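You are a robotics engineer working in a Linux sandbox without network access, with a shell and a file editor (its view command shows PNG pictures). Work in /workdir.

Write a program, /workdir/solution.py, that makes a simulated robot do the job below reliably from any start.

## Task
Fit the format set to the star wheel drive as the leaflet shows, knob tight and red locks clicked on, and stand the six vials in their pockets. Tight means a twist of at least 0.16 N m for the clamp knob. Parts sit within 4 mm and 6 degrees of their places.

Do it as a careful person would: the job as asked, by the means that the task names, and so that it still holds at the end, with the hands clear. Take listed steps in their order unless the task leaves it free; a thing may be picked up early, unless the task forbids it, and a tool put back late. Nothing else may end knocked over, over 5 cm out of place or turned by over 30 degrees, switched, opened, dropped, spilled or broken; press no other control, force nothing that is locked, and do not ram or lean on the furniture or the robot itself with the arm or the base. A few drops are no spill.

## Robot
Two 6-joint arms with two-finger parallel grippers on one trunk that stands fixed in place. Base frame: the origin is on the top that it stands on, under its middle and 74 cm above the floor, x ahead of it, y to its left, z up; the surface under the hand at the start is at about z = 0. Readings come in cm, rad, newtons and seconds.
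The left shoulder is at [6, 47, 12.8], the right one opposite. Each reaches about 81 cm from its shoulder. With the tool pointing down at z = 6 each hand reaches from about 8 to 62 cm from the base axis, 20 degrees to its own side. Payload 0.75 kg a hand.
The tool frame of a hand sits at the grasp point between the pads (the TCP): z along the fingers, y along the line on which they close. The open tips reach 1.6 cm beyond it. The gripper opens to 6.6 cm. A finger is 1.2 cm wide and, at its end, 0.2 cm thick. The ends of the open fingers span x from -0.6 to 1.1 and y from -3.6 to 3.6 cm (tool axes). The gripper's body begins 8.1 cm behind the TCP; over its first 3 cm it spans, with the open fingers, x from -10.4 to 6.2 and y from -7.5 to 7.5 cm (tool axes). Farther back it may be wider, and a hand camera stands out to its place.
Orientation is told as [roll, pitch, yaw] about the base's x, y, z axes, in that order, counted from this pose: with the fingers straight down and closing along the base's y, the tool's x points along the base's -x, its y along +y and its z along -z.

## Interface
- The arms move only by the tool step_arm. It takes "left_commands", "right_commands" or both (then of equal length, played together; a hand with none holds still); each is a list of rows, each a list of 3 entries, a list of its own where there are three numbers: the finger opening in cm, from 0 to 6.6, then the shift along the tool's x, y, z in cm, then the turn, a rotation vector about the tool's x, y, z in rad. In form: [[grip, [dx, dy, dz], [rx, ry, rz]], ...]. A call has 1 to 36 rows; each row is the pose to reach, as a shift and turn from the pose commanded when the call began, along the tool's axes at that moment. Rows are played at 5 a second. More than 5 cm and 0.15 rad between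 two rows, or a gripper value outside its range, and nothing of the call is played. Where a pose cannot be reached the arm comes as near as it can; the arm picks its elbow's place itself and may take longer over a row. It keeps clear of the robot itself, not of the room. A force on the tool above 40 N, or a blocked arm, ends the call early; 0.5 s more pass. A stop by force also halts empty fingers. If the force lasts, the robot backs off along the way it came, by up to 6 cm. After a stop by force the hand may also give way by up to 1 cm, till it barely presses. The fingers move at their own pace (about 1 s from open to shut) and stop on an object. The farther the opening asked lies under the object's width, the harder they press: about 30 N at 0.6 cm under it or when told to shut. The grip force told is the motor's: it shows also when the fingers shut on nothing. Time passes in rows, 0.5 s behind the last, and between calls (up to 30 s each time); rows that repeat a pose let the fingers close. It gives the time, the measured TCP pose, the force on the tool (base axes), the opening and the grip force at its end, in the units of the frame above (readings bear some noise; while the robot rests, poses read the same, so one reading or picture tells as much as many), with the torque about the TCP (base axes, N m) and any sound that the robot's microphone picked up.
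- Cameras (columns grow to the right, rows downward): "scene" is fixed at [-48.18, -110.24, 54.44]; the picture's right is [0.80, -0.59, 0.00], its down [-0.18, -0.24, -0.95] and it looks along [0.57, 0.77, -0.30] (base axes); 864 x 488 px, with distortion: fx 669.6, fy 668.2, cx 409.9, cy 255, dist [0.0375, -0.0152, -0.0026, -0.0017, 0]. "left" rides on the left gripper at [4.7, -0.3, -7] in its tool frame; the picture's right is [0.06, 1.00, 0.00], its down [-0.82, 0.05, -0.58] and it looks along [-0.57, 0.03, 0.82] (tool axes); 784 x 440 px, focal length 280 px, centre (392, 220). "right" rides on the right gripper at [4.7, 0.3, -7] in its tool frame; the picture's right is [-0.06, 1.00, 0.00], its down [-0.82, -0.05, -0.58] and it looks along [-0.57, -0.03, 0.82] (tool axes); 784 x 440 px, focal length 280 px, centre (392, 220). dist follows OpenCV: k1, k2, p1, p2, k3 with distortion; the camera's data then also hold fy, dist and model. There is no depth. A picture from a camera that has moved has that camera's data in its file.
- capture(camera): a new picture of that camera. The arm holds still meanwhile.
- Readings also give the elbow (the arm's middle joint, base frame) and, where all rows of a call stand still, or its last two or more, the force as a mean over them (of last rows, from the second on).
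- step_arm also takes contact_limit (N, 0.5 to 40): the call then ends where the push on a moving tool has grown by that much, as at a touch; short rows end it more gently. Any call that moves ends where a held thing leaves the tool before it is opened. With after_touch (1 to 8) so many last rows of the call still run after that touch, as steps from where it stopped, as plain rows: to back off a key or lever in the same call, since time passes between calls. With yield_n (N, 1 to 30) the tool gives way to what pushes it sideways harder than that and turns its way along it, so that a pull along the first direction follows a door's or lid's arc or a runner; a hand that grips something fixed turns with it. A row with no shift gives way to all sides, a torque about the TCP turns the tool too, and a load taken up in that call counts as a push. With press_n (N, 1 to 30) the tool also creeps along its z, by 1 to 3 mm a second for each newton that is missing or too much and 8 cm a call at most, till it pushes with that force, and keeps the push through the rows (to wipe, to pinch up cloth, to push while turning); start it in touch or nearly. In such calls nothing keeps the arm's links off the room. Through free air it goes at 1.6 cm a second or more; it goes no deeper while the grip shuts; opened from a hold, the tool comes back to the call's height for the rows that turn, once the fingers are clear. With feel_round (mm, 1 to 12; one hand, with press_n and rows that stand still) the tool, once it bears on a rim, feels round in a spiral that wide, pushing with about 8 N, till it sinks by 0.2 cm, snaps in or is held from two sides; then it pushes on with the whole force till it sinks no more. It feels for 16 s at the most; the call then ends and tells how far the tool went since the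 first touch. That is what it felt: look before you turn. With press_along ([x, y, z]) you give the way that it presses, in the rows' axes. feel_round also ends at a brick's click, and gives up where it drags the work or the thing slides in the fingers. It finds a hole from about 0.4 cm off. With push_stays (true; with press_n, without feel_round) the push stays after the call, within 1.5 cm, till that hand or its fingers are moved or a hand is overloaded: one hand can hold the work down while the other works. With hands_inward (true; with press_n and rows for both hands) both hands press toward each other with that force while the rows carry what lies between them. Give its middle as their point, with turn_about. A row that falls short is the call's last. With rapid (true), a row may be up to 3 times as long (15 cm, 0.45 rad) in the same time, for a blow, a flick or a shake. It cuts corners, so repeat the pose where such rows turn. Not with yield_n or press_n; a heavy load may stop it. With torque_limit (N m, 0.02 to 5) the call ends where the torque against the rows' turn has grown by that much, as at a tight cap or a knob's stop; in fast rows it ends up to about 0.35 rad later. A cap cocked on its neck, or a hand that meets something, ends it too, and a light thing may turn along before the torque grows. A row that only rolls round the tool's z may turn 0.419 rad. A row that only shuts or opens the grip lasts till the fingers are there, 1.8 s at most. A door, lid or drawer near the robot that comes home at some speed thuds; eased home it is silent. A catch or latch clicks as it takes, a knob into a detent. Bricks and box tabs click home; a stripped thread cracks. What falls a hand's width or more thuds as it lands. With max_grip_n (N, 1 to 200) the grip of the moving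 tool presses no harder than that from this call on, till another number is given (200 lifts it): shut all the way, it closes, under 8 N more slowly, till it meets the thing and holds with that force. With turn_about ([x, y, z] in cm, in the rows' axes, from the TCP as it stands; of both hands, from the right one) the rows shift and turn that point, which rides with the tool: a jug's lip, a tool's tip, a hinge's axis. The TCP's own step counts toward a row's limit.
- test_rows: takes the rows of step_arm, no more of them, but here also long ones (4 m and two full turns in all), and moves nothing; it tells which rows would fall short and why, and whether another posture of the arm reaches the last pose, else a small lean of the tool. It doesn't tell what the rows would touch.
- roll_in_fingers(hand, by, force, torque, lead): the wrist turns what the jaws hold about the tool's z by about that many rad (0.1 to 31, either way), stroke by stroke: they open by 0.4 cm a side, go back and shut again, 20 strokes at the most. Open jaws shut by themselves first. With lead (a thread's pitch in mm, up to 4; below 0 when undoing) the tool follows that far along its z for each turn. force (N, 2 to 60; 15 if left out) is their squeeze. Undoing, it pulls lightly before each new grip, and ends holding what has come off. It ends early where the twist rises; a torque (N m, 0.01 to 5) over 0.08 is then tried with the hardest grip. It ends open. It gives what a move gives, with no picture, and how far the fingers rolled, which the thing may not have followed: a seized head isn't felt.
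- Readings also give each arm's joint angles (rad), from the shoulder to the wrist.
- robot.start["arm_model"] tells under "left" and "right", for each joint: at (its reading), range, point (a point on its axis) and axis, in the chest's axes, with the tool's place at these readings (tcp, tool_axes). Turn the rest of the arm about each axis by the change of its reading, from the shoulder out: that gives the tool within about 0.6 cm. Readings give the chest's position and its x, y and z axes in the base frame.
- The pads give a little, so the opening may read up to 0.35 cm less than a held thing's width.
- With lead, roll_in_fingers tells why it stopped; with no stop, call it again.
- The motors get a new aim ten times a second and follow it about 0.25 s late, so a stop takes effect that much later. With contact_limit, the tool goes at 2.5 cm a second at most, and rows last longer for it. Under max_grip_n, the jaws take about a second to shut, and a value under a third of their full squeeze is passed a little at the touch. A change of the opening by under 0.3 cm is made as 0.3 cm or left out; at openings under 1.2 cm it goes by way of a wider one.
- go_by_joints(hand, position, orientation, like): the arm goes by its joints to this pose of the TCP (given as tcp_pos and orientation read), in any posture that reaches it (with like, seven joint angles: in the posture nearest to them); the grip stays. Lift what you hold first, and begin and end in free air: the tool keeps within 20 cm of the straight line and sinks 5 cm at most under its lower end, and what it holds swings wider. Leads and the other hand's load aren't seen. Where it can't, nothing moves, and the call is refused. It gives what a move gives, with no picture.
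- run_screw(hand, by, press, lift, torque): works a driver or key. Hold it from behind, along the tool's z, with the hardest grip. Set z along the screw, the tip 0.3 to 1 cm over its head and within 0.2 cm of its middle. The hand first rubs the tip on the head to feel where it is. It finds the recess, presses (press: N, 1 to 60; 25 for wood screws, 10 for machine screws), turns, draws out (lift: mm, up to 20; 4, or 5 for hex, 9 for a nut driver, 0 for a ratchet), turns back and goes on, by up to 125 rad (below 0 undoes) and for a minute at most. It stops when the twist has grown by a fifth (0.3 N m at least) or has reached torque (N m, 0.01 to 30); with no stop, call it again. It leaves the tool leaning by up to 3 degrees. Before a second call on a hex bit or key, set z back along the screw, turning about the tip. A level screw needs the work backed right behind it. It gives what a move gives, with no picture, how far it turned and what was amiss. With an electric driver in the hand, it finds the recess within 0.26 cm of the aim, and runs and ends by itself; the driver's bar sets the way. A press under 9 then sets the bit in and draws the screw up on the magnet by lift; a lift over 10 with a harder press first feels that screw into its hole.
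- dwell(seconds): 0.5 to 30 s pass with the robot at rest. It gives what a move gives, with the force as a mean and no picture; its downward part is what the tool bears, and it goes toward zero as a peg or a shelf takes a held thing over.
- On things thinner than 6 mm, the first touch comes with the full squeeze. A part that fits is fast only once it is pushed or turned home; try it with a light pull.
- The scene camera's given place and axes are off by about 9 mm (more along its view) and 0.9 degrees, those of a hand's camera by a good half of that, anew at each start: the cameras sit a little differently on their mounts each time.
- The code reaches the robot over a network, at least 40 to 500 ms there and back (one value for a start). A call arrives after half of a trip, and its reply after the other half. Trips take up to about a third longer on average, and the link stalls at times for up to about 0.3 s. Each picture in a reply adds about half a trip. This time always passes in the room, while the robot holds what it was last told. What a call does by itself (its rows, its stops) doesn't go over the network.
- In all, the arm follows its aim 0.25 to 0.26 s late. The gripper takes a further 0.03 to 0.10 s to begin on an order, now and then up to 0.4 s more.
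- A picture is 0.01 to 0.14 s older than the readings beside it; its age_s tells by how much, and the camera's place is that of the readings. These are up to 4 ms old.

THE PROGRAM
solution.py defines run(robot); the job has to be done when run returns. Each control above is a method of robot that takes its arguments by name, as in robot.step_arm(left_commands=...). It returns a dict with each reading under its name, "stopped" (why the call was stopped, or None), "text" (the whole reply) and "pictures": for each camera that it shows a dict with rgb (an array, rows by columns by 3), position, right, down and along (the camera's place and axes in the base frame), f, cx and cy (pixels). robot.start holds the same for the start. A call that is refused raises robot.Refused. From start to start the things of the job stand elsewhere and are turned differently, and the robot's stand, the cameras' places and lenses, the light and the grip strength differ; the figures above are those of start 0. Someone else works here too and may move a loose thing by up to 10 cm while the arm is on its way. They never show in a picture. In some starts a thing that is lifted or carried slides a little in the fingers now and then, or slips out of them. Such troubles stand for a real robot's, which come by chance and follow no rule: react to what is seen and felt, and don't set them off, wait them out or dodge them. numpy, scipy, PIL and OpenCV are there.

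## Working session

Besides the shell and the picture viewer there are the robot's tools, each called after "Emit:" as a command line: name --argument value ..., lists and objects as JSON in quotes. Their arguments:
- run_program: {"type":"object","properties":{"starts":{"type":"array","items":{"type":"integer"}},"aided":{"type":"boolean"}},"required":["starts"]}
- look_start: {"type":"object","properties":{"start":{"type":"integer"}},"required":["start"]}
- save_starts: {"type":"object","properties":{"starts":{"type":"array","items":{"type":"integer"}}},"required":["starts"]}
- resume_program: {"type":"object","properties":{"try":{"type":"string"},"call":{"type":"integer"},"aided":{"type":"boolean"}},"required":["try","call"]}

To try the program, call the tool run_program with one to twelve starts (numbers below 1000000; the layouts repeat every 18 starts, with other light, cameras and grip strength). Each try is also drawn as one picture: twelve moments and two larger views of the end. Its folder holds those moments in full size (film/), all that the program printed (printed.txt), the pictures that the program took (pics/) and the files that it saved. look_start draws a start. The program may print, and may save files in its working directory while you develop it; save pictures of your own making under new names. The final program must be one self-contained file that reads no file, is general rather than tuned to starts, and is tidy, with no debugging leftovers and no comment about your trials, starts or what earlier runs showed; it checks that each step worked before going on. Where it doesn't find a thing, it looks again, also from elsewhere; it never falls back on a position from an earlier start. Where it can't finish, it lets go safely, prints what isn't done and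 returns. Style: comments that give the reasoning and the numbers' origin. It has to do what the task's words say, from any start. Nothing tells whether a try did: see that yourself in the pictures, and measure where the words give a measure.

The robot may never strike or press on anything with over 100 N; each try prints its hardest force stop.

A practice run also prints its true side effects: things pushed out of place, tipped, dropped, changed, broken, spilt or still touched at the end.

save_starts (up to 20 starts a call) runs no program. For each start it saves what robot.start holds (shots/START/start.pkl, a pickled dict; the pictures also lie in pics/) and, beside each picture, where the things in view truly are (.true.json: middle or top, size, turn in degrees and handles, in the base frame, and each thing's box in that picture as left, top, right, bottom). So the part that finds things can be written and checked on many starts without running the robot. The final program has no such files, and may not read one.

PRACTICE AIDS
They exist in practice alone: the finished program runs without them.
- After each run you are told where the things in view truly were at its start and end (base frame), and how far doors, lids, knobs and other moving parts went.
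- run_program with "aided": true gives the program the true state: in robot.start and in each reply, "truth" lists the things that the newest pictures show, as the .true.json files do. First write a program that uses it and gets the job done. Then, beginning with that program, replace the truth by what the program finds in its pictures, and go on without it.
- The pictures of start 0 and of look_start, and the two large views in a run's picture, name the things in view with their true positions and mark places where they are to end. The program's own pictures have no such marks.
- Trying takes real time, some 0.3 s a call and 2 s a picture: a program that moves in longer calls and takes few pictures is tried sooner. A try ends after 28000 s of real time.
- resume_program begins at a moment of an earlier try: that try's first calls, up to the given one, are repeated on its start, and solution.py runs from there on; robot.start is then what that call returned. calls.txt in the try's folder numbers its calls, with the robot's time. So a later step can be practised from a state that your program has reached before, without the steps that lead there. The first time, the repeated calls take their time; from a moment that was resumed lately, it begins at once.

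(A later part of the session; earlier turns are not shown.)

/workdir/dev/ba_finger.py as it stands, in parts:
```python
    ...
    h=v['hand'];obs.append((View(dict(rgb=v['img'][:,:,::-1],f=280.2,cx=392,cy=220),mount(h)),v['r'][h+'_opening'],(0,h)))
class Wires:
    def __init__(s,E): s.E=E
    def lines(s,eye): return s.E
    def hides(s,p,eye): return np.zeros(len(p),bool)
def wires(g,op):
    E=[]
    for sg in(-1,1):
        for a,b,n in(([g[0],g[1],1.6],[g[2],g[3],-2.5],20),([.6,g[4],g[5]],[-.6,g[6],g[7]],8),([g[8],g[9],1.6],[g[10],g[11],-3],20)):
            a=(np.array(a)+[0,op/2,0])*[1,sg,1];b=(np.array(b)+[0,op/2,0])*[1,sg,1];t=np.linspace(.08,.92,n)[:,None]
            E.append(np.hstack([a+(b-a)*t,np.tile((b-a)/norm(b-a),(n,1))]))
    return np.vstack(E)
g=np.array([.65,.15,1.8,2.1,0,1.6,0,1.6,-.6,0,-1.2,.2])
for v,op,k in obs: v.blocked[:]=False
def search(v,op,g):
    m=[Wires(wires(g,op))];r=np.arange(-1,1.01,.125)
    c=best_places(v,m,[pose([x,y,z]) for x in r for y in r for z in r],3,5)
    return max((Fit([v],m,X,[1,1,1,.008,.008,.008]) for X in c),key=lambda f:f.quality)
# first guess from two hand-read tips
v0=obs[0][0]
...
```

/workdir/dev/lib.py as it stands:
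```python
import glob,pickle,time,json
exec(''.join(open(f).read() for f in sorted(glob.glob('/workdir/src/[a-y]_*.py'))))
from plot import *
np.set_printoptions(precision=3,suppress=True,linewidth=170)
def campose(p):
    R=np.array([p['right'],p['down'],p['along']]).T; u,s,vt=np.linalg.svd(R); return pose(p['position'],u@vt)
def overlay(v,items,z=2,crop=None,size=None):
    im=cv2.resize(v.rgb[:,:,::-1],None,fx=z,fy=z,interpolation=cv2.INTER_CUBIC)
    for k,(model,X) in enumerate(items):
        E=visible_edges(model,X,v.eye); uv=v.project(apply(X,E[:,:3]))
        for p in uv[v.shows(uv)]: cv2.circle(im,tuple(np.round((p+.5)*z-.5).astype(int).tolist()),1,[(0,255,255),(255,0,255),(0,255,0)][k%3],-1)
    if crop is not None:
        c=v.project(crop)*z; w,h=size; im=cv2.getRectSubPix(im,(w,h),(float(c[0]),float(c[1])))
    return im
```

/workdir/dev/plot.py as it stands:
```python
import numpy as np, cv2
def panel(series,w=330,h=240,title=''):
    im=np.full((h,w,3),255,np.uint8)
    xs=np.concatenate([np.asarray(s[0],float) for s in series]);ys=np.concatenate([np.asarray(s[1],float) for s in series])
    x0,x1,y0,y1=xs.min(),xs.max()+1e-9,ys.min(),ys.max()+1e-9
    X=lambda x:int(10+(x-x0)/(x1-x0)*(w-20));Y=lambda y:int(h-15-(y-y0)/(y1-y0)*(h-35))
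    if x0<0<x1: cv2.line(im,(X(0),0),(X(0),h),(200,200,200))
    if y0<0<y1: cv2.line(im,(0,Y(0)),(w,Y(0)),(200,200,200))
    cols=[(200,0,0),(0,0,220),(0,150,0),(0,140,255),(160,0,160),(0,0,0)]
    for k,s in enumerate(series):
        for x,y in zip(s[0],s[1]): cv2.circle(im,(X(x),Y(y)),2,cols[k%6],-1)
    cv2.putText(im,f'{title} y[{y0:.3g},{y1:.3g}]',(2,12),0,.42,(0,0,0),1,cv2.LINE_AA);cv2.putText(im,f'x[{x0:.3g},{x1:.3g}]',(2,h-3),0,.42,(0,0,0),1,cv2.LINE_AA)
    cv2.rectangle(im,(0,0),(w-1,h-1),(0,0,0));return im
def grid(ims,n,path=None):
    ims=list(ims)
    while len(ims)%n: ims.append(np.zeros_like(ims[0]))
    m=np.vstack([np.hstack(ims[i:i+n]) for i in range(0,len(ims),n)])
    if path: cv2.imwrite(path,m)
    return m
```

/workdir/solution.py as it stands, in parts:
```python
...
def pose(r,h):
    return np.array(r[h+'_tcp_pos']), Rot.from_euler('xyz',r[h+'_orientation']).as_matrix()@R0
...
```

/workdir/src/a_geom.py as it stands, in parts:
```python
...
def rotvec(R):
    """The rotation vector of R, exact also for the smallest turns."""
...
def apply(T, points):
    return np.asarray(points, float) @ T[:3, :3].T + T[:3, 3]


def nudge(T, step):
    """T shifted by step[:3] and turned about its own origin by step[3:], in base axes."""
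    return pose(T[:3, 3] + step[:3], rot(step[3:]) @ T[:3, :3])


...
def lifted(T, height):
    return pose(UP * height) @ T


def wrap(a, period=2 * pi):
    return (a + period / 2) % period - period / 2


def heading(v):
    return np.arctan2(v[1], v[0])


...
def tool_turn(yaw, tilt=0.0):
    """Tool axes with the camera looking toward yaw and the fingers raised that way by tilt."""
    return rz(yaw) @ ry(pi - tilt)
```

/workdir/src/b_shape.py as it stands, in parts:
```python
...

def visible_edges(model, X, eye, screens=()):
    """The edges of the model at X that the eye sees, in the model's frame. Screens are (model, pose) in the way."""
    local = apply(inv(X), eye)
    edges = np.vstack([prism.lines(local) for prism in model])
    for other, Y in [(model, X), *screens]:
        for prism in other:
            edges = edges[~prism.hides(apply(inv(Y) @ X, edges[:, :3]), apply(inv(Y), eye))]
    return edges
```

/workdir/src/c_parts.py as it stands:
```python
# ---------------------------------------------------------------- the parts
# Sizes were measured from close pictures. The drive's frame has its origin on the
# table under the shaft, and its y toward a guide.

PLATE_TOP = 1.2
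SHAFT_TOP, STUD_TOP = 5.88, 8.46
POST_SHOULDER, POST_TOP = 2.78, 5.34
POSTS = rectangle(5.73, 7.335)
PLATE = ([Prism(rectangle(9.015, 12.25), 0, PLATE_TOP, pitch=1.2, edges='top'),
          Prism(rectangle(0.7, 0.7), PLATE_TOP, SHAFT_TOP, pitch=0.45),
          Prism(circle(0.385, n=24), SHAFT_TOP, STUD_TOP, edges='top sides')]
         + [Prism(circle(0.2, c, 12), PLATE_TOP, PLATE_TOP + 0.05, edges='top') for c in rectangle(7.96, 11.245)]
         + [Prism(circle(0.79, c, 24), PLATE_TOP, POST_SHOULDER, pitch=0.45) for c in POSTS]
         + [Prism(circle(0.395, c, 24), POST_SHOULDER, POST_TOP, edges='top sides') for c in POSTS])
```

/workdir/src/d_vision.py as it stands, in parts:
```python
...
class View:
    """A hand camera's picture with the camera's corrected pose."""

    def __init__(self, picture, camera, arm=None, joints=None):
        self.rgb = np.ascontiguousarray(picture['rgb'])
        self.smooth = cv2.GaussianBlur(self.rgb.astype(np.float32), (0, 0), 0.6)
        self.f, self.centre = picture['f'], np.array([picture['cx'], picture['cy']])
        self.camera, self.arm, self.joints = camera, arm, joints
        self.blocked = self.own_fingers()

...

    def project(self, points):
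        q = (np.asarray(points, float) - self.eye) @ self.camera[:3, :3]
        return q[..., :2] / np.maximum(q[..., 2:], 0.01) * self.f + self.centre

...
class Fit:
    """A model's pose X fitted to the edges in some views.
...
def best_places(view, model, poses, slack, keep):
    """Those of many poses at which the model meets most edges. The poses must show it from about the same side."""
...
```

```bash
cd /workdir/src; python3 - <<'E'
s=open('b_shape.py').read()
s=s.replace('''def visible_edges(''','''class Wires:
    """Straight edges that hide nothing, given as (from, to, number of points)."""

    def __init__(self, lines):
        rows = []
        for a, b, n in lines:
            a, b = np.asarray(a, float), np.asarray(b, float)
            rows += [np.r_[a + (b - a) * t, (b - a) / norm(b - a)] for t in np.linspace(0.08, 0.92, n)]
        self.rows = np.array(rows)

    def lines(self, eye):
        return self.rows

    def hides(self, points, eye):
        return np.zeros(len(points), bool)


def visible_edges(''')
open('b_shape.py','w').write(s)
s=open('d_vision.py').read()
a=s.index('    def __init__(self, picture, camera');b=s.index('    def project(')
s=s[:a]+'''    def __init__(self, picture, camera):
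        self.rgb = np.ascontiguousarray(picture['rgb'])
        self.smooth = cv2.GaussianBlur(self.rgb.astype(np.float32), (0, 0), 0.6)
        self.f, self.centre = picture['f'], np.array([picture['cx'], picture['cy']])
        self.camera = camera
        self.blocked = np.zeros(self.rgb.shape[:2], bool)

    @property
    def eye(self):
        return self.camera[:3, 3]

    def block_fingers(self, tool, opening):
        """Marks the pixels that the hand's own fingers cover: they fill the lower corners."""
        mask = np.zeros(self.blocked.shape, np.uint8)
        for side in (-1, 1):
            corners = self.project(apply(tool, (FINGER_OUTLINE + [0, opening / 2, 0]) * [1, side, 1]))
            knuckle, tip_outer, tip_near, tip_far, root = corners
            down = tip_far + (root - tip_far) * 8
            outline = [knuckle + [side * 2000, -20], knuckle + [0, -12], knuckle, tip_outer, tip_near, tip_far,
                       down, down + [side * 2000, 0]]
            cv2.fillPoly(mask, [np.round(outline).astype(np.int32)], 1)
        self.blocked = cv2.dilate(mask, np.ones((7, 7), np.uint8)) > 0

'''+s[b:]
open('d_vision.py','w').write(s)
s=open('c_parts.py').read()
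s+='''# The corners of a finger's outline as its own camera sees it, in tool axes, with y counted from the pad.
FINGER_OUTLINE = np.array([[1.58, 1.81, -2.2], [0.83, 0.17, 1.6], [0.83, -0.03, 1.63], [-0.18, 0.0, 1.62],
                           [-1.86, 0.46, -3.0]])


def finger_model(opening):
    lines = []
    for side in (-1, 1):
        knuckle, tip_outer, tip_near, tip_far, root = (FINGER_OUTLINE + [0, opening / 2, 0]) * [1, side, 1]
        lines += [(tip_outer, knuckle, 20), (tip_near, tip_far, 8), (tip_far, root, 20)]
    return [Wires(lines)]


'''
open('c_parts.py','w').write(s)
E
cat > e_arm.py <<'E'
# ---------------------------------------------------------------- the arms

OPEN = 6.6
JOINTS = [0, 1, 3, 4, 5, 6]   # the third of the seven readings is a joint that these arms don't have


class Trouble(Exception):
    """A step didn't work; it may be tried again."""


class Arm:
    """One arm. Its joints are counted alike for both arms: waist, shoulder, elbow, roll, pitch, roll.

    The motors' readings are off by a constant angle in each joint, and the camera sits a little off on
    its mount. Calibration finds both; every pose that goes in or out here is a true one.
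    """

    def __init__(self, robot, name):
        self.robot, self.name = robot, name
        self.side = 1 if name == 'left' else -1
        model, chest = robot.start['arm_model'][name], np.array(robot.start['chest position'])
        shoulder, elbow, wrist = np.array(model['point'])[[1, 3, 5]]
        self.shoulder = shoulder + chest
        self.upper, self.fore, self.hand = norm(elbow - shoulder), norm(wrist - elbow), norm(model['tcp'] - wrist)
        self.crank = np.arccos((elbow - shoulder)[2] / self.upper) - model['at'][1]
        self.limits = np.array(model['range'])[JOINTS]
        s = self.side
        axes = np.array([[0.06 * s, -0.818, -0.573], [0.998, 0.049 * s, 0.035 * s], [0, -0.574, 0.819]])
        self.given_mount = pose([4.7, -0.3 * s, -7], rot(rotvec(axes)))
        self.errors = np.zeros(15)     # 6 joint offsets, the base's shift, the camera's nudge on its mount
        self.biases = []               # of the TCP readings against the poses that come with the pictures
        self.grip = OPEN
        self.read(robot.start)
        self.lag = np.zeros(6)         # how far each joint's command leads its reading

    # -- kinematics

    def forward(self, q):
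        base = rz(q[0])
        R = base @ ry(q[1] + q[2])
        wrist = self.shoulder + base @ ry(q[1] + self.crank) @ UP * self.upper + R[:, 2] * self.fore
        R = R @ rz(q[3]) @ ry(q[4]) @ rz(q[5])
        return pose(wrist + R[:, 2] * self.hand, R)

    def inverse(self, T):
        """The joints for a pose, elbow up and wrist unflipped; too far a pose gets the stretched arm."""
        w = T[:3, 3] - T[:3, 2] * self.hand - self.shoulder
        a, b = self.upper, self.fore
        d = np.clip(norm(w), 5, a + b - 0.01)
        upper = np.arctan2(norm(w[:2]), w[2]) - np.arccos((a * a + d * d - b * b) / (2 * a * d))
        q = [heading(w), upper - self.crank, np.arccos((d * d - a * a - b * b) / (2 * a * b)) + self.crank]
        R = (rz(q[0]) @ ry(q[1] + q[2])).T @ T[:3, :3]
        return np.r_[q, np.arctan2(R[1, 2], R[0, 2]), np.arccos(np.clip(R[2, 2], -1, 1)), np.arctan2(R[2, 1], -R[2, 0])]

    def tool_at(self, q, errors=None):
        errors = self.errors if errors is None else errors
        return pose(errors[6:9]) @ self.forward(q + errors[:6])

    def mount(self, errors=None):
        return nudge(self.given_mount, (self.errors if errors is None else errors)[9:])

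    def joints_for(self, T):
        return self.inverse(pose(-self.errors[6:9]) @ T) - self.errors[:6]

    def stretch(self, T):
        """The wrist's distance from the shoulder; the arm is straight at 60.6."""
        return norm(T[:3, 3] - T[:3, 2] * self.hand - self.shoulder)

    def reaches(self, T, stretch=57.5):
        """Near full stretch the joints' friction reads as 30 N and more, and the hand can't be guided."""
        if self.stretch(T) > stretch:
            return False
        q = self.joints_for(T)
        return bool((q > self.limits[:, 0] + 0.1).all() and (q < self.limits[:, 1] - 0.1).all()
                    and q[4] > 0.3 and abs(q[3]) < 1.6)

    @property
    def tool(self):
        return self.tool_at(self.q)

    # -- readings

    def read(self, reply):
        roll, pitch, yaw = reply[self.name + '_orientation']
        self.reading = pose(reply[self.name + '_tcp_pos'], rz(yaw) @ ry(pitch) @ rx(roll) @ ry(pi))
        bias = np.median(self.biases, 0) if self.biases else np.zeros(6)
        self.q = self.inverse(nudge(self.reading, bias))
        self.opening = reply[self.name + '_opening']

    def look(self):
        picture = self.robot.capture(camera=self.name)['pictures'][self.name]
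        axes = np.array([picture['right'], picture['down'], picture['along']]).T
        read = pose(picture['position'], rot(rotvec(axes))) @ inv(self.given_mount)
        self.biases.append(gap(read, self.reading))
        q = self.inverse(read)
        view = View(picture, self.tool_at(q) @ self.mount())
        view.arm, view.q, view.tool = self, q, self.tool_at(q)
        view.block_fingers(view.tool, self.opening)
        return view

    # -- motion

    def play_band(self, q):
        """How far each joint's command must lead for it to move down and up: its friction, as measured.

        The shoulder's grows with the reach, as it then carries more.
        """
        reach = self.upper * sin(q[1] + self.crank) + self.fore * sin(q[1] + q[2])
        shoulder = (-0.012 - 0.0007 * max(reach - 28, -8), 0.014 - 0.0002 * (reach - 28))
        return np.array([[-0.003, shoulder[0], -0.009, -0.003, -0.004, -0.004],
                         [0.003, shoulder[1], 0.007, 0.003, 0.004, 0.004]])

    def send(self, commands, **options):
        """Plays rows that lead to these commanded joints, counted from the present command."""
        back = inv(self.forward(self.q + self.lag))
        steps = [back @ self.forward(q) for q in commands]
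        rows = [[float(self.grip), T[:3, 3].tolist(), rotvec(T[:3, :3]).tolist()] for T in steps]
        reply = self.robot.step_arm(**{self.name + '_commands': rows}, **options)
        self.read(reply)
        self.lag = commands[-1] - self.q
        return reply

    def follow(self, path, rest=0):
        """Goes through free air along these joints, one set a row, with the friction allowed for."""
        while len(path):
            # 18 rows stay under half a turn, which a row's rotation vector can't pass.
            part, path = path[:18], path[18:]
            begin, turned_at, lag, commands = self.q, self.q, self.lag, []
            for q in part:
                low, high = self.play_band(q)
                moved = q - turned_at
                wanted = np.where(moved > 0.001, high, np.where(moved < -0.001, low, lag))
                lag = lag + np.clip(wanted - lag, -0.02, 0.02) if len(commands) < len(part) - 1 else wanted
                turned_at = np.where(abs(moved) > 0.001, q, turned_at)
                commands.append(q + lag)
            reply = self.send(commands + commands[-1:] * (0 if len(path) else rest))
            # A joint that has moved stands at the edge of its band, wherever the command was thought to be.
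            slid = (abs(self.q - begin) > 0.006) & ((self.q - begin) * lag > 0)
            self.lag = np.where(slid, lag, np.clip(self.lag, low, high))
            if reply['stopped'] or norm(gap(self.forward(self.q), self.forward(part[-1]))[:3]) > 3:
                raise Trouble(f'the {self.name} arm was held up ({reply["stopped"]})')

    def rows_between(self, at, length, turn, speed):
        """Joints along at(0..1), eased in and out, at no more than speed cm and 0.11 rad a row."""
        n = int(1.25 * max(length / speed, turn / 0.11)) + 1
        t = np.arange(1, n + 1) / n
        return [at(s) for s in t - 0.2 * sin(2 * pi * t) / (2 * pi)]

    def line(self, goal, speed=2.5):
        """The joints on the straight way to a pose."""
        begin = self.tool
        step = gap(goal, begin)
        return self.rows_between(lambda s: self.joints_for(nudge(begin, step * s)),
                                 norm(step[:3]), norm(step[3:]), speed)

    def move(self, goal, speed=2.5, rest=0):
        self.follow(self.line(goal, speed), rest)

    def swing(self, begin, end):
        """The joints on the way between two sets, never lower than the straight line between their ends."""
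        heights = [self.tool_at(q)[2, 3] for q in (begin, end)]

        def at(s):
            q = begin + (end - begin) * s
            T = self.tool_at(q)
            return self.joints_for(lifted(T, max(0, heights[0] + (heights[1] - heights[0]) * s - T[2, 3])))

        way = [self.tool_at(at(s)) for s in np.linspace(0, 1, 13)]
        steps = np.array([gap(a, b) for a, b in zip(way, way[1:])])
        return self.rows_between(at, 12 * norm(steps[:, :3], axis=1).max(), 12 * norm(steps[:, 3:], axis=1).max(), 3.4)

    def settle(self, goal, point=(0, 0, 0), across=0.05, height=0.15, turn=0.012, tries=7):
        """Corrects until a point of the tool lies that near to where the goal puts it. Tells whether it does.

        The shoulder and the elbow stick and then jump, so small corrections are left to the other joints.
        """
        scale = np.array([across, across, height, turn, turn, turn])
        tip = pose(point)
        for attempt in range(tries + 1):
            here = self.tool @ tip
            miss = gap(goal @ tip, here) / scale
            if max(norm(miss[:2]), abs(miss[2]), norm(miss[3:])) < 1:
                return True
            if attempt == tries:
                return False
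            J = np.array([gap(self.tool_at(self.q + e) @ tip, here) for e in np.eye(6) * 1e-5]).T / 1e-5 / scale[:, None]
            best = None
            for free, cost in (([0, 3, 4, 5], 0), ([0, 2, 3, 4, 5], 0.15), ([0, 1, 2, 3, 4, 5], 0.45)):
                step = np.zeros(6)
                step[free] = np.linalg.solve(J[:, free].T @ J[:, free] + np.eye(len(free)) * 200, J[:, free].T @ miss)
                cost += norm(miss - J @ step) ** 2
                if best is None or cost < best[0]:
                    best = cost, step
            n = int(abs(best[1]).max() / 0.04) + 1
            self.follow([self.q + best[1] * (k + 1) / n for k in range(n)], rest=1)

    def set_grip(self, opening, **options):
        self.grip = opening
        return self.send([self.q + self.lag] * 2, **options)


E
cat > f_calib.py <<'E'
# ---------------------------------------------------------------- calibration

class Calibration:
    """Finds the arms' errors and the drive's place together, from all views of the drive so far."""

    # What the task says of the errors: some degrees at the wrist, and half a cm and half a degree at a camera.
    ARM_SIGMA = np.r_[0.025, 0.01, 0.015, 0.035, 0.035, 0.035, [0.12] * 3, [0.45] * 3, [0.007] * 3]
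    READING_SIGMA = np.r_[[0.02] * 3, [0.001] * 3]

    def __init__(self, arms):
        self.arms = arms
        self.place = None              # x, y and yaw of the drive
        self.sightings = []
        self.finger_fits = []

    @property
    def drive(self):
        return self.drive_at(self.place)

    @staticmethod
    def drive_at(place):
        return pose([place[0], place[1], 0], rz(place[2]))

    def add_fingers(self, view):
        """The open fingers in a picture tell how the camera sits on its mount."""
        arm = view.arm
        own = View(dict(rgb=view.rgb, f=view.f, cx=view.centre[0], cy=view.centre[1]), arm.given_mount)
        model, steps = finger_model(arm.opening), np.arange(-1.5, 1.51, 0.15)
        if any(a is arm for a, _, _ in self.finger_fits):
            guesses = [arm.given_mount @ inv(arm.mount())]
        else:
            guesses = best_places(own, model, [pose([x, y, z]) for x in steps for y in steps for z in steps], 3, 6)
        fit = max((Fit([own], model, X, [1, 1, 1, 0.02, 0.02, 0.02]) for X in guesses), key=lambda f: f.quality)
        if fit.quality > 0.75:
            # Every picture shows the same fingers, so more of them add little: 0.4 mm and 0.2 degrees remain.
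            weight = inv(inv(fit.info + np.eye(6)) + np.diag(np.r_[[0.08] * 3, [0.008] * 3] ** 2))
            self.finger_fits.append((arm, fit.X, np.linalg.cholesky(weight).T))
            self.solve()

    def add_drive(self, view, fit):
        lever = np.eye(6)
        lever[:3, 3:] = np.cross(np.eye(3), fit.X[:3, 3] - view.tool[:3, 3]).T
        spread = inv(fit.info + np.eye(6) * 0.01) + lever @ np.diag(self.READING_SIGMA ** 2) @ lever.T
        if self.place is None:
            self.place = np.r_[fit.X[:2, 3], heading(fit.X[:3, 0])]
        self.sightings.append((view.arm, view.q, view.camera, fit.X, np.linalg.cholesky(inv(spread)).T))
        self.solve()

    def misfits(self, x):
        errors = dict(zip(self.arms, x[3:].reshape(2, -1)))
        drive, mounts = self.drive_at(x[:3]), {arm: arm.mount(errors[arm]) for arm in self.arms}
        rows = [root @ gap(X, camera @ inv(arm.tool_at(q, errors[arm]) @ mounts[arm]) @ drive)
                for arm, q, camera, X, root in self.sightings]
        rows += [root @ gap(X, arm.given_mount @ inv(mounts[arm])) for arm, X, root in self.finger_fits]
        return np.array(rows)

    def solve(self):
        x = np.r_[np.zeros(3) if self.place is None else self.place, self.arms[0].errors, self.arms[1].errors]
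        prior = np.r_[[1e-6] * 3, np.tile(1 / self.ARM_SIGMA ** 2, 2)]
        for attempt in range(3):
            r = self.misfits(x)
            if attempt < 2:
                J = np.array([(self.misfits(x + e) - r).ravel() for e in np.eye(len(x)) * 1e-5]).T / 1e-5
            # After the first step, a view that disagrees with the rest counts less.
            w = np.repeat(1 / (1 + (attempt > 0) * (r ** 2).sum(1) / 25), 6)
            x -= np.linalg.solve(J.T @ (J * w[:, None]) + np.diag(prior), J.T @ (w * r.ravel()) + prior * x)
        if self.place is not None:
            self.place = x[:3]
        for arm, errors in zip(self.arms, x[3:].reshape(2, -1)):
            arm.errors = errors


E
cd ../dev; cat > z_log.py <<'E'


# ---- development logging
import pickle, time, traceback
LOG = dict(calls=[], fits=[], views=[], notes=[])
class Logged:
    def __init__(s, robot):
        s._r = robot; s.start = robot.start; s.Refused = robot.Refused; s.n = 0; s.caps = 0; s.truth = robot.start.get('truth')
        LOG['start'] = s.strip(robot.start)
    def strip(s, r):
        r = dict(r); r['pictures'] = {c: {k: v for k, v in p.items() if k != 'rgb'} for c, p in r.get('pictures', {}).items()}; return r
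    def __getattr__(s, name):
        def call(**k):
            r = getattr(s._r, name)(**k); s.n += 1; s.caps += len(r.get('pictures', {}))
            if r.get('truth') and r.get('pictures'): s.truth = r['truth']
            LOG['calls'].append((name, k, s.strip(r)))
            if r.get('stopped'): print('   [call', s.n, name, 'stopped:', r['stopped'], ']')
            return r
        return call
_look = Arm.look
def look(self):
    v = _look(self); v.id = len(LOG['views'])
    LOG['views'].append(dict(hand=self.name, pic=self.robot.caps - 1, call=self.robot.n, camera=v.camera, tool=v.tool, q=v.q, opening=self.opening, truth=self.robot.truth)); return v
Arm.look = look
_fit = Fit.__init__
def fit_init(self, views, model, guess, sigma, *a, **k):
    _fit(self, views, model, guess, sigma, *a, **k)
    name = next((n for n, m in globals().items() if m is model), None)
    if name and all(hasattr(v, 'id') for v in views):
        LOG['fits'].append(dict(views=[v.id for v in views], cams=[v.camera for v in views], model=name, guess=guess, sigma=sigma, X=self.X, q=self.quality, n=self.count))
Fit.__init__ = fit_init
_run = run
def run(robot):
    np.set_printoptions(precision=2, suppress=True, linewidth=200)
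    t = time.time(); r = Logged(robot); globals()['ROBOT'] = r
    try:
        _run(r)
    except Exception:
        print(traceback.format_exc()[-1500:])
    finally:
        pickle.dump(LOG, open('log.pkl', 'wb')); print('real', round(time.time() - t), 's; cpu', round(time.process_time()), 'calls', r.n, 'pics', r.caps)
E
cat > build.sh <<'E'
#!/bin/bash
# usage: build.sh experiment.py  -> solution.py with logging
cd /workdir; cat src/[a-y]_*.py ${1:+dev/$1} dev/z_log.py > solution.py; python3 -m py_compile solution.py
E
chmod +x build.sh
cat >> lib.py <<'E'
def load(run):
    d=glob.glob(f'/workdir/runs/{run:03d}_*')[0]; L=pickle.load(open(d+'/log.pkl','rb')); L['dir']=d
    L['files']=[f for f in sorted(glob.glob(d+'/pics/*.png'),key=lambda f:int(f.split('/')[-1].split('_')[0])) if '/000_' not in f]; return L
def getview(L,i,camera=None):
    m=L['views'][i]; rgb=cv2.imread(L['files'][m['pic']])[:,:,::-1]
    v=View(dict(rgb=rgb,f=280.2,cx=392.,cy=220.),m['camera']); v.block_fingers(m['tool'],m['opening']); v.tool=m['tool']; v.meta=m
    if camera is not None: v.camera=camera
    return v
E
cat > x_cal.py <<'E'
def viewpoint(arm, target, distance, yaw, tilt, row=110):
    R = tool_turn(yaw, tilt)
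    ray = R @ arm.mount()[:3, :3] @ np.array([0, (row - 220) / 280, 1])
    return pose(np.asarray(target) - ray / norm(ray) * distance - R @ arm.mount()[:3, 3], R)
def go(arm, T, rest=1):
    arm.follow(arm.swing(arm.q, arm.joints_for(T)), rest)
def park(arm): go(arm, pose(arm.shoulder + [26, 0, 13], tool_turn(0)))
def azimuth(arm, p): return heading(np.asarray(p)[:2] - arm.shoulder[:2])
def calibrate(arms, cal):
    for arm in arms: park(arm)
    for arm in arms:
        for k, (d, yaw, tilt, row) in enumerate([(36, -.4, .1, 100), (30, 0, .3, 90), (24, .6, .25, 120), (24, -1.0, .0, 90), (22, -.5, .45, 110), (22, .1, .15, 70), (28, .9, 0, 130), (26, -1.3, .35, 100)]):
            c = np.array([34, 0, 1.2]) if cal.place is None else cal.drive[:3, 3] + UP * 2
            yaw = azimuth(arm, c) - arm.side * yaw
            while True:
                T = viewpoint(arm, c, d, yaw, tilt, row)
                if arm.reaches(T): break
                tilt += .05; row += 6; yaw += .1 * wrap(azimuth(arm, c) - yaw)
            go(arm, T); v = arm.look()
            cal.add_fingers(v); v.tool = arm.tool_at(v.q); v.camera = v.tool @ arm.mount(); v.block_fingers(v.tool, arm.opening)
            if cal.place is None: poses = [pose([x, y, 0], rz(a)) for x in np.arange(22, 46, .7) for y in np.arange(-12, 12, .7) for a in np.arange(-.3, .31, .05)]
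            elif k < 2: poses = [nudge(cal.drive, np.r_[x, y, 0, 0, 0, a]) for x in np.arange(-6, 6, .6) for y in np.arange(-6, 6, .6) for a in np.arange(-.15, .16, .05)]
            else: poses = [nudge(cal.drive, np.r_[x, y, 0, 0, 0, a]) for x in np.arange(-1.2, 1.21, .3) for y in np.arange(-1.2, 1.21, .3) for a in (-.03, 0, .03)]
            f = max((Fit([v], PLATE, X, [1.5] * 3 + [.05] * 3, spreads=(6, 4, 3, 3, 2, 1.5, 1)) for X in best_places(v, PLATE, poses, 4, 12 if k < 2 else 4)), key=lambda f: f.quality)
            print(arm.name, k, 'q %.2f' % f.quality, f.count, None if cal.place is None else gap(f.X, cal.drive) * [1, 1, 1, 57, 57, 57])
            if f.quality > .6: cal.add_drive(v, f)
        park(arm)
    print(cal.place); print((cal.misfits(np.r_[cal.place, arms[0].errors, arms[1].errors]) ** 2).sum(1))
    for a in arms: print(a.errors * np.r_[[1e3] * 6, [10] * 6, [1e3] * 3])
    LOG['cal'] = (cal.place, [a.errors for a in arms])
def run(robot):
    arms = L, R = Arm(robot, 'left'), Arm(robot, 'right'); cal = Calibration(arms)
    calibrate(arms, cal)
    things = {}
    for t in robot.start['truth']: things.setdefault(t['name'], []).append(t)
    for name, ts in things.items():
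        t = ts[0]; c = np.array(t['centre']); arm = L if c[1] > 0 else R
        for d, yaw, tilt, row in ((13, 0, .1, 120), (13, .9, .4, 170), (15, -.9, .2, 90), (15, -.3, .6, 230)):
            if name in ('star wheel', 'curved guide'): d += 7
            T = viewpoint(arm, c, d + 1, azimuth(arm, c) + yaw, tilt, row)
            while T[2, 3] < (12 if c[1] < -5 else 8): d += 1; T = viewpoint(arm, c, d + 1, azimuth(arm, c) + yaw, tilt, row)
            if not arm.reaches(T): continue
            go(arm, lifted(T, 8), 0); arm.move(T); n = robot.n; e0 = gap(arm.tool, T); ok = arm.settle(T)
            print(name, 'first', e0 * [10, 10, 10, 57, 57, 57], ok, robot.n - n, gap(arm.tool, T) * [10, 10, 10, 57, 57, 57])
            v = arm.look(); LOG['notes'].append((name, v.id, t)); arm.move(lifted(T, 10))
        park(arm)
E
./build.sh x_cal.py
```

```text
(no output)
```

Emit:
run_program --starts '[2]' --aided true

```text
start 2: the program ran to its end; ended at 146 s after 88 calls; force stops 0; side effects: none; picture: runs/006_start2/film.png
truly, at the start (base frame, cm): bronze thrust ring middle [43.2, 42.1, 0.4], turned -165.0 degrees; thick steel washer middle [27.2, 38.7, 0.4], turned -161.0 degrees; star wheel middle [19.5, 14.0, 1.1], turned -90.0 degrees; star wheel middle [47.2, 18.5, 1.1], turned -110.0 degrees; curved guide middle [35.3, -22.2, 0.7], turned -99.0 degrees; curved guide middle [38.0, -30.2, 0.7], turned -90.0 degrees; test vial middle [17.7, -25.7, 3.9], turned 82.0 degrees; test vial middle [52.1, -49.2, 3.9], turned -69.0 degrees; test vial middle [53.5, -40.8, 3.9], turned -94.0 degrees; test vial middle [38.3, -44.6, 3.9], turned -137.0 degrees; test vial middle [16.0, -32.8, 3.9], turned -154.0 degrees; test vial middle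 [54.0, -29.5, 3.9], turned -113.0 degrees; clamp knob middle [56.9, 37.9, 1.6], turned 157.0 degrees; quick lock middle [51.6, -0.7, 1.1], turned -47.0 degrees; quick lock middle [50.0, 6.7, 1.1], turned -44.0 degrees; quick lock middle [18.4, -16.8, 1.1], turned 162.0 degrees
truly, at the end (base frame, cm): bronze thrust ring middle [43.2, 42.1, 0.4], turned -165.0 degrees; thick steel washer middle [27.2, 38.7, 0.4], turned -161.0 degrees; star wheel middle [19.5, 14.0, 1.1], turned -90.0 degrees; star wheel middle [47.2, 18.5, 1.1], turned -110.0 degrees; curved guide middle [35.3, -22.2, 0.7], turned -99.0 degrees; curved guide middle [38.0, -30.2, 0.7], turned -90.0 degrees; test vial middle [17.7, -25.7, 3.9], turned 82.0 degrees; test vial middle [52.1, -49.2, 3.9], turned -69.0 degrees; test vial middle [53.5, -40.8, 3.9], turned -94.0 degrees; test vial middle [38.3, -44.6, 3.9], turned -137.0 degrees; test vial middle [16.0, -32.8, 3.9], turned -154.0 degrees; test vial middle [54.0, -29.5, 3.9], turned -113.0 degrees; clamp knob middle [56.9, 37.9, 1.6], turned 157.0 degrees; quick lock middle [50.0, 6.7, 1.1], turned -44.0 degrees; quick lock middle [18.4, -16.8, 1.1], turned 162.0 degrees; quick lock middle [59.5, -30.5, 1.1], turned -149.0 degrees
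0.06]
left 5 q 0.70 265 [ 0.01 -0.01 -0.02 -0.08 -0.15 -0.04]
left 6 q 0.67 333 [-0.02 -0.   -0.03 -0.05  0.24 -0.03]
left 7 q 0.70 306 [-0.04 -0.02  0.07  0.05  0.29 -0.01]
right 0 q 0.66 325 [-0.77  1.25 -0.02  2.35  2.87 -0.19]
right 1 q 0.66 292 [ 0.03  0.07 -0.01  0.09  0.13 -0.12]
right 2 q 0.64 294 [ 0.02  0.06 -0.07  0.04  0.03  0.02]
right 3 q 0.69 252 [-0.05  0.08 -0.   -0.02  0.16  0.  ]
right 4 q 0.70 278 [-0.03  0.02  0.05 -0.22  0.39 -0.14]
right 5 q 0.65 269 [0.02 0.02 0.01 0.13 0.06 0.16]
right 6 q 0.65 327 [ 0.01  0.02 -0.03  0.52  0.33  0.07]
right 7 q 0.72 290 [-0.02  0.01  0.03 -0.14  0.1  -0.04]
[37.74 -4.06  0.01]
[ 4.93  2.97  7.87  1.63  1.78  1.75  3.    8.65  3.28  2.24  5.2   1.31 10.74  3.16 13.24  1.84  0.19  0.2   0.3   0.19  0.25  0.34  0.27  0.3   0.21  0.32  0.28  0.2   0.23  0.23  0.27  0.21]
[ 14.04   3.28  -0.93 -25.34  40.12  63.51   0.1   -0.68   0.32   1.98  -1.85  -7.64  -7.35   0.52  -6.32]
[ 27.83   2.53   4.36 -67.86   0.43 -10.76  -0.1    0.68   0.06  -5.87  -2.09   3.87  -1.21  -3.7   -1.1 ]
bronze thrust ring first [ 0.07 -0.58 -0.06  0.24 -0.18 -0.27] False 7 [-1.55  0.75 -3.56  0.19  0.52  0.29]
bronze thrust ring first [-0.02  0.08  1.59 -0.12 -0.35  0.17] False 7 [-0.46 -0.39 -0.27 -0.23  0.24  0.1 ]
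bronze thrust ring first [-0.83  0.34  0.16 -0.28  0.1   0.06] True 1 [-0.14  0.18 -1.   -0.11 -0.13  0.07]
bronze thrust ring first [-0.71 -0.3  17.74 -0.12 -0.05  0.32] False 7 [-0.14 -1.41 16.64 -0.19 -0.08  0.18]
thick steel washer first [ 0.02  0.47  2.52  0.06 -0.16  0.07] True 1 [ 0.23  0.24 -1.48  0.08 -0.17  0.09]
   [call 88 step_arm stopped: stopped in row 11 (left hand): the arm was blocked (upper arm on something outside); the commanded pose is now the measured one ]
Traceback (most recent call last):
  File "solution.py", line 721, in run
    _run(r)
    ~~~~^^^
  File "solution.py", line 681, in run
    go(arm, lifted(T, 8), 0); arm.move(T); n = robot.n; e0 = gap(arm.tool, T); ok = arm.settle(T)
    ~~^^^^^^^^^^^^^^^^^^^^^^
  File "solution.py", line 644, in go
    arm.follow(arm.swing(arm.q, arm.joints_for(T)), rest)
    ~~~~~~~~~~^^^^^^^^^^^^^^^^^^^^^^^^^^^^^^^^^^^^^^^^^^^
  File "solution.py", line 506, in follow
    raise Trouble(f'the {self.name} arm was held up ({reply["stopped"]})')
<run_path>.Trouble: the left arm was held up (stopped in row 11 (left hand): the arm was blocked (upper arm on something outside); the commanded pose is now the measured one)

real 97 s; cpu 7 calls 88 pics 21
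```

```bash
cd /workdir; cat runs/006*/printed.txt
```

```text
left 0 q 0.73 336 None
left 1 q 0.70 288 [-0.46 -0.48 -0.13 -0.25  0.59 -0.3 ]
left 2 q 0.68 280 [ 0.06 -0.1  -0.09 -0.08  0.19  0.07]
left 3 q 0.72 294 [ 0.03 -0.07  0.01 -0.04  0.06 -0.13]
left 4 q 0.73 288 [ 0.02  0.02  0.02  0.09  0.14 -0.06]
left 5 q 0.70 265 [ 0.01 -0.01 -0.02 -0.08 -0.15 -0.04]
left 6 q 0.67 333 [-0.02 -0.   -0.03 -0.05  0.24 -0.03]
left 7 q 0.70 306 [-0.04 -0.02  0.07  0.05  0.29 -0.01]
right 0 q 0.66 325 [-0.77  1.25 -0.02  2.35  2.87 -0.19]
right 1 q 0.66 292 [ 0.03  0.07 -0.01  0.09  0.13 -0.12]
right 2 q 0.64 294 [ 0.02  0.06 -0.07  0.04  0.03  0.02]
right 3 q 0.69 252 [-0.05  0.08 -0.   -0.02  0.16  0.  ]
right 4 q 0.70 278 [-0.03  0.02  0.05 -0.22  0.39 -0.14]
right 5 q 0.65 269 [0.02 0.02 0.01 0.13 0.06 0.16]
right 6 q 0.65 327 [ 0.01  0.02 -0.03  0.52  0.33  0.07]
right 7 q 0.72 290 [-0.02  0.01  0.03 -0.14  0.1  -0.04]
[37.74 -4.06  0.01]
[ 4.93  2.97  7.87  1.63  1.78  1.75  3.    8.65  3.28  2.24  5.2   1.31 10.74  3.16 13.24  1.84  0.19  0.2   0.3   0.19  0.25  0.34  0.27  0.3   0.21  0.32  0.28  0.2   0.23  0.23  0.27  0.21]
[ 14.04   3.28  -0.93 -25.34  40.12  63.51   0.1   -0.68   0.32   1.98  -1.85  -7.64  -7.35   0.52  -6.32]
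[ 27.83   2.53   4.36 -67.86   0.43 -10.76  -0.1    0.68   0.06  -5.87  -2.09   3.87  -1.21  -3.7   -1.1 ]
bronze thrust ring first [ 0.07 -0.58 -0.06  0.24 -0.18 -0.27] False 7 [-1.55  0.75 -3.56  0.19  0.52  0.29]
bronze thrust ring first [-0.02  0.08  1.59 -0.12 -0.35  0.17] False 7 [-0.46 -0.39 -0.27 -0.23  0.24  0.1 ]
bronze thrust ring first [-0.83  0.34  0.16 -0.28  0.1   0.06] True 1 [-0.14  0.18 -1.   -0.11 -0.13  0.07]
bronze thrust ring first [-0.71 -0.3  17.74 -0.12 -0.05  0.32] False 7 [-0.14 -1.41 16.64 -0.19 -0.08  0.18]
thick steel washer first [ 0.02  0.47  2.52  0.06 -0.16  0.07] True 1 [ 0.23  0.24 -1.48  0.08 -0.17  0.09]
   [call 88 step_arm stopped: stopped in row 11 (left hand): the arm was blocked (upper arm on something outside); the commanded pose is now the measured one ]
Traceback (most recent call last):
  File "solution.py", line 721, in run
    _run(r)
    ~~~~^^^
  File "solution.py", line 681, in run
    go(arm, lifted(T, 8), 0); arm.move(T); n = robot.n; e0 = gap(arm.tool, T); ok = arm.settle(T)
    ~~^^^^^^^^^^^^^^^^^^^^^^
  File "solution.py", line 644, in go
    arm.follow(arm.swing(arm.q, arm.joints_for(T)), rest)
    ~~~~~~~~~~^^^^^^^^^^^^^^^^^^^^^^^^^^^^^^^^^^^^^^^^^^^
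  File "solution.py", line 506, in follow
    raise Trouble(f'the {self.name} arm was held up ({reply["stopped"]})')
<run_path>.Trouble: the left arm was held up (stopped in row 11 (left hand): the arm was blocked (upper arm on something outside); the commanded pose is now the measured one)

real 97 s; cpu 7 calls 88 pics 21
```

```bash
cd /workdir; ls -la . src dev runs; wc -l src/* dev/*.py
```

```text
.:
total 84
drwxr-xr-x 10 agent agent  4096 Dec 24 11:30 .
drwxr-xr-x 22 root  root   4096 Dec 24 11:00 ..
drwxr-xr-x  2 agent agent  4096 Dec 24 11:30 __pycache__
drwxr-xr-x  2 agent agent  4096 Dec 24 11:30 dev
drwxr-xr-x  2 agent agent  4096 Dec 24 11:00 pics
drwxr-xr-x  7 agent agent  4096 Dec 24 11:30 runs
drwxr-xr-x 20 agent agent  4096 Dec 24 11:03 shots
-rw-r--r--  1 agent agent 35358 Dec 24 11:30 solution.py
drwxr-xr-x  2 agent agent  4096 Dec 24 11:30 src
drwxr-xr-x  3 agent agent  4096 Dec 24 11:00 start0
-rw-r--r--  1 agent agent  1214 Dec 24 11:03 tools_montage.py
drwxr-xr-x  2 agent agent  4096 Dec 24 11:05 viz

dev:
total 80
drwxr-xr-x  2 agent agent 4096 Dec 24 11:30 .
drwxr-xr-x 10 agent agent 4096 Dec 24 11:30 ..
-rw-r--r--  1 agent agent 1011 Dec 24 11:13 an1.py
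-rw-r--r--  1 agent agent  817 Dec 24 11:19 an2.py
-rw-r--r--  1 agent agent 2032 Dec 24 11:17 an3.py
-rw-r--r--  1 agent agent  787 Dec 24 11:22 an4.py
-rw-r--r--  1 agent agent 7314 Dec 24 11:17 ba1.pkl
-rw-r--r--  1 agent agent 3032 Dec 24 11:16 ba1.py
-rw-r--r--  1 agent agent 3276 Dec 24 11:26 ba_finger.py
-rwxr-xr-x  1 agent agent  180 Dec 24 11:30 build.sh
-rw-r--r--  1 agent agent 3486 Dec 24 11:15 edge0.py
-rw-r--r--  1 agent agent 1337 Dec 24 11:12 kin.py
-rw-r--r--  1 agent agent 1380 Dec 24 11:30 lib.py
-rw-r--r--  1 agent agent 1117 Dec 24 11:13 plot.py
-rw-r--r--  1 agent agent 1750 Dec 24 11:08 probe_base.py
-rw-r--r--  1 agent agent  735 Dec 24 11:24 t_plate.py
-rw-r--r--  1 agent agent 1206 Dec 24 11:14 util.py
-rw-r--r--  1 agent agent 3485 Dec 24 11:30 x_cal.py
-rw-r--r--  1 agent agent 2033 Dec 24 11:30 z_log.py

runs:
total 28
drwxr-xr-x  7 agent agent 4096 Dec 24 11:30 .
drwxr-xr-x 10 agent agent 4096 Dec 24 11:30 ..
drwxr-xr-x  3 agent agent 4096 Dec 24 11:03 002_start1
drwxr-xr-x  4 agent agent 4096 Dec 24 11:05 003_start0
drwxr-xr-x  4 agent agent 4096 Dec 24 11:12 004_start0
drwxr-xr-x  4 agent agent 4096 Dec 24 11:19 005_start0
drwxr-xr-x  4 agent agent 4096 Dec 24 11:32 006_start2

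src:
total 48
drwxr-xr-x  2 agent agent 4096 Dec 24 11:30 .
drwxr-xr-x 10 agent agent 4096 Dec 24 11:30 ..
-rw-r--r--  1 agent agent 1965 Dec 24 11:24 a_geom.py
-rw-r--r--  1 agent agent 4759 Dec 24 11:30 b_shape.py
-rw-r--r--  1 agent agent 1425 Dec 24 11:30 c_parts.py
-rw-r--r--  1 agent agent 8066 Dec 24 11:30 d_vision.py
-rw-r--r--  1 agent agent 9986 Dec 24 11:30 e_arm.py
-rw-r--r--  1 agent agent 3639 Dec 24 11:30 f_calib.py
   80 src/a_geom.py
  104 src/b_shape.py
   29 src/c_parts.py
  152 src/d_vision.py
  201 src/e_arm.py
   72 src/f_calib.py
   20 dev/an1.py
   14 dev/an2.py
   35 dev/an3.py
   16 dev/an4.py
   50 dev/ba1.py
   61 dev/ba_finger.py
   58 dev/edge0.py
   29 dev/kin.py
   22 dev/lib.py
   19 dev/plot.py
   33 dev/probe_base.py
   10 dev/t_plate.py
   24 dev/util.py
   46 dev/x_cal.py
   41 dev/z_log.py
 1116 total
```

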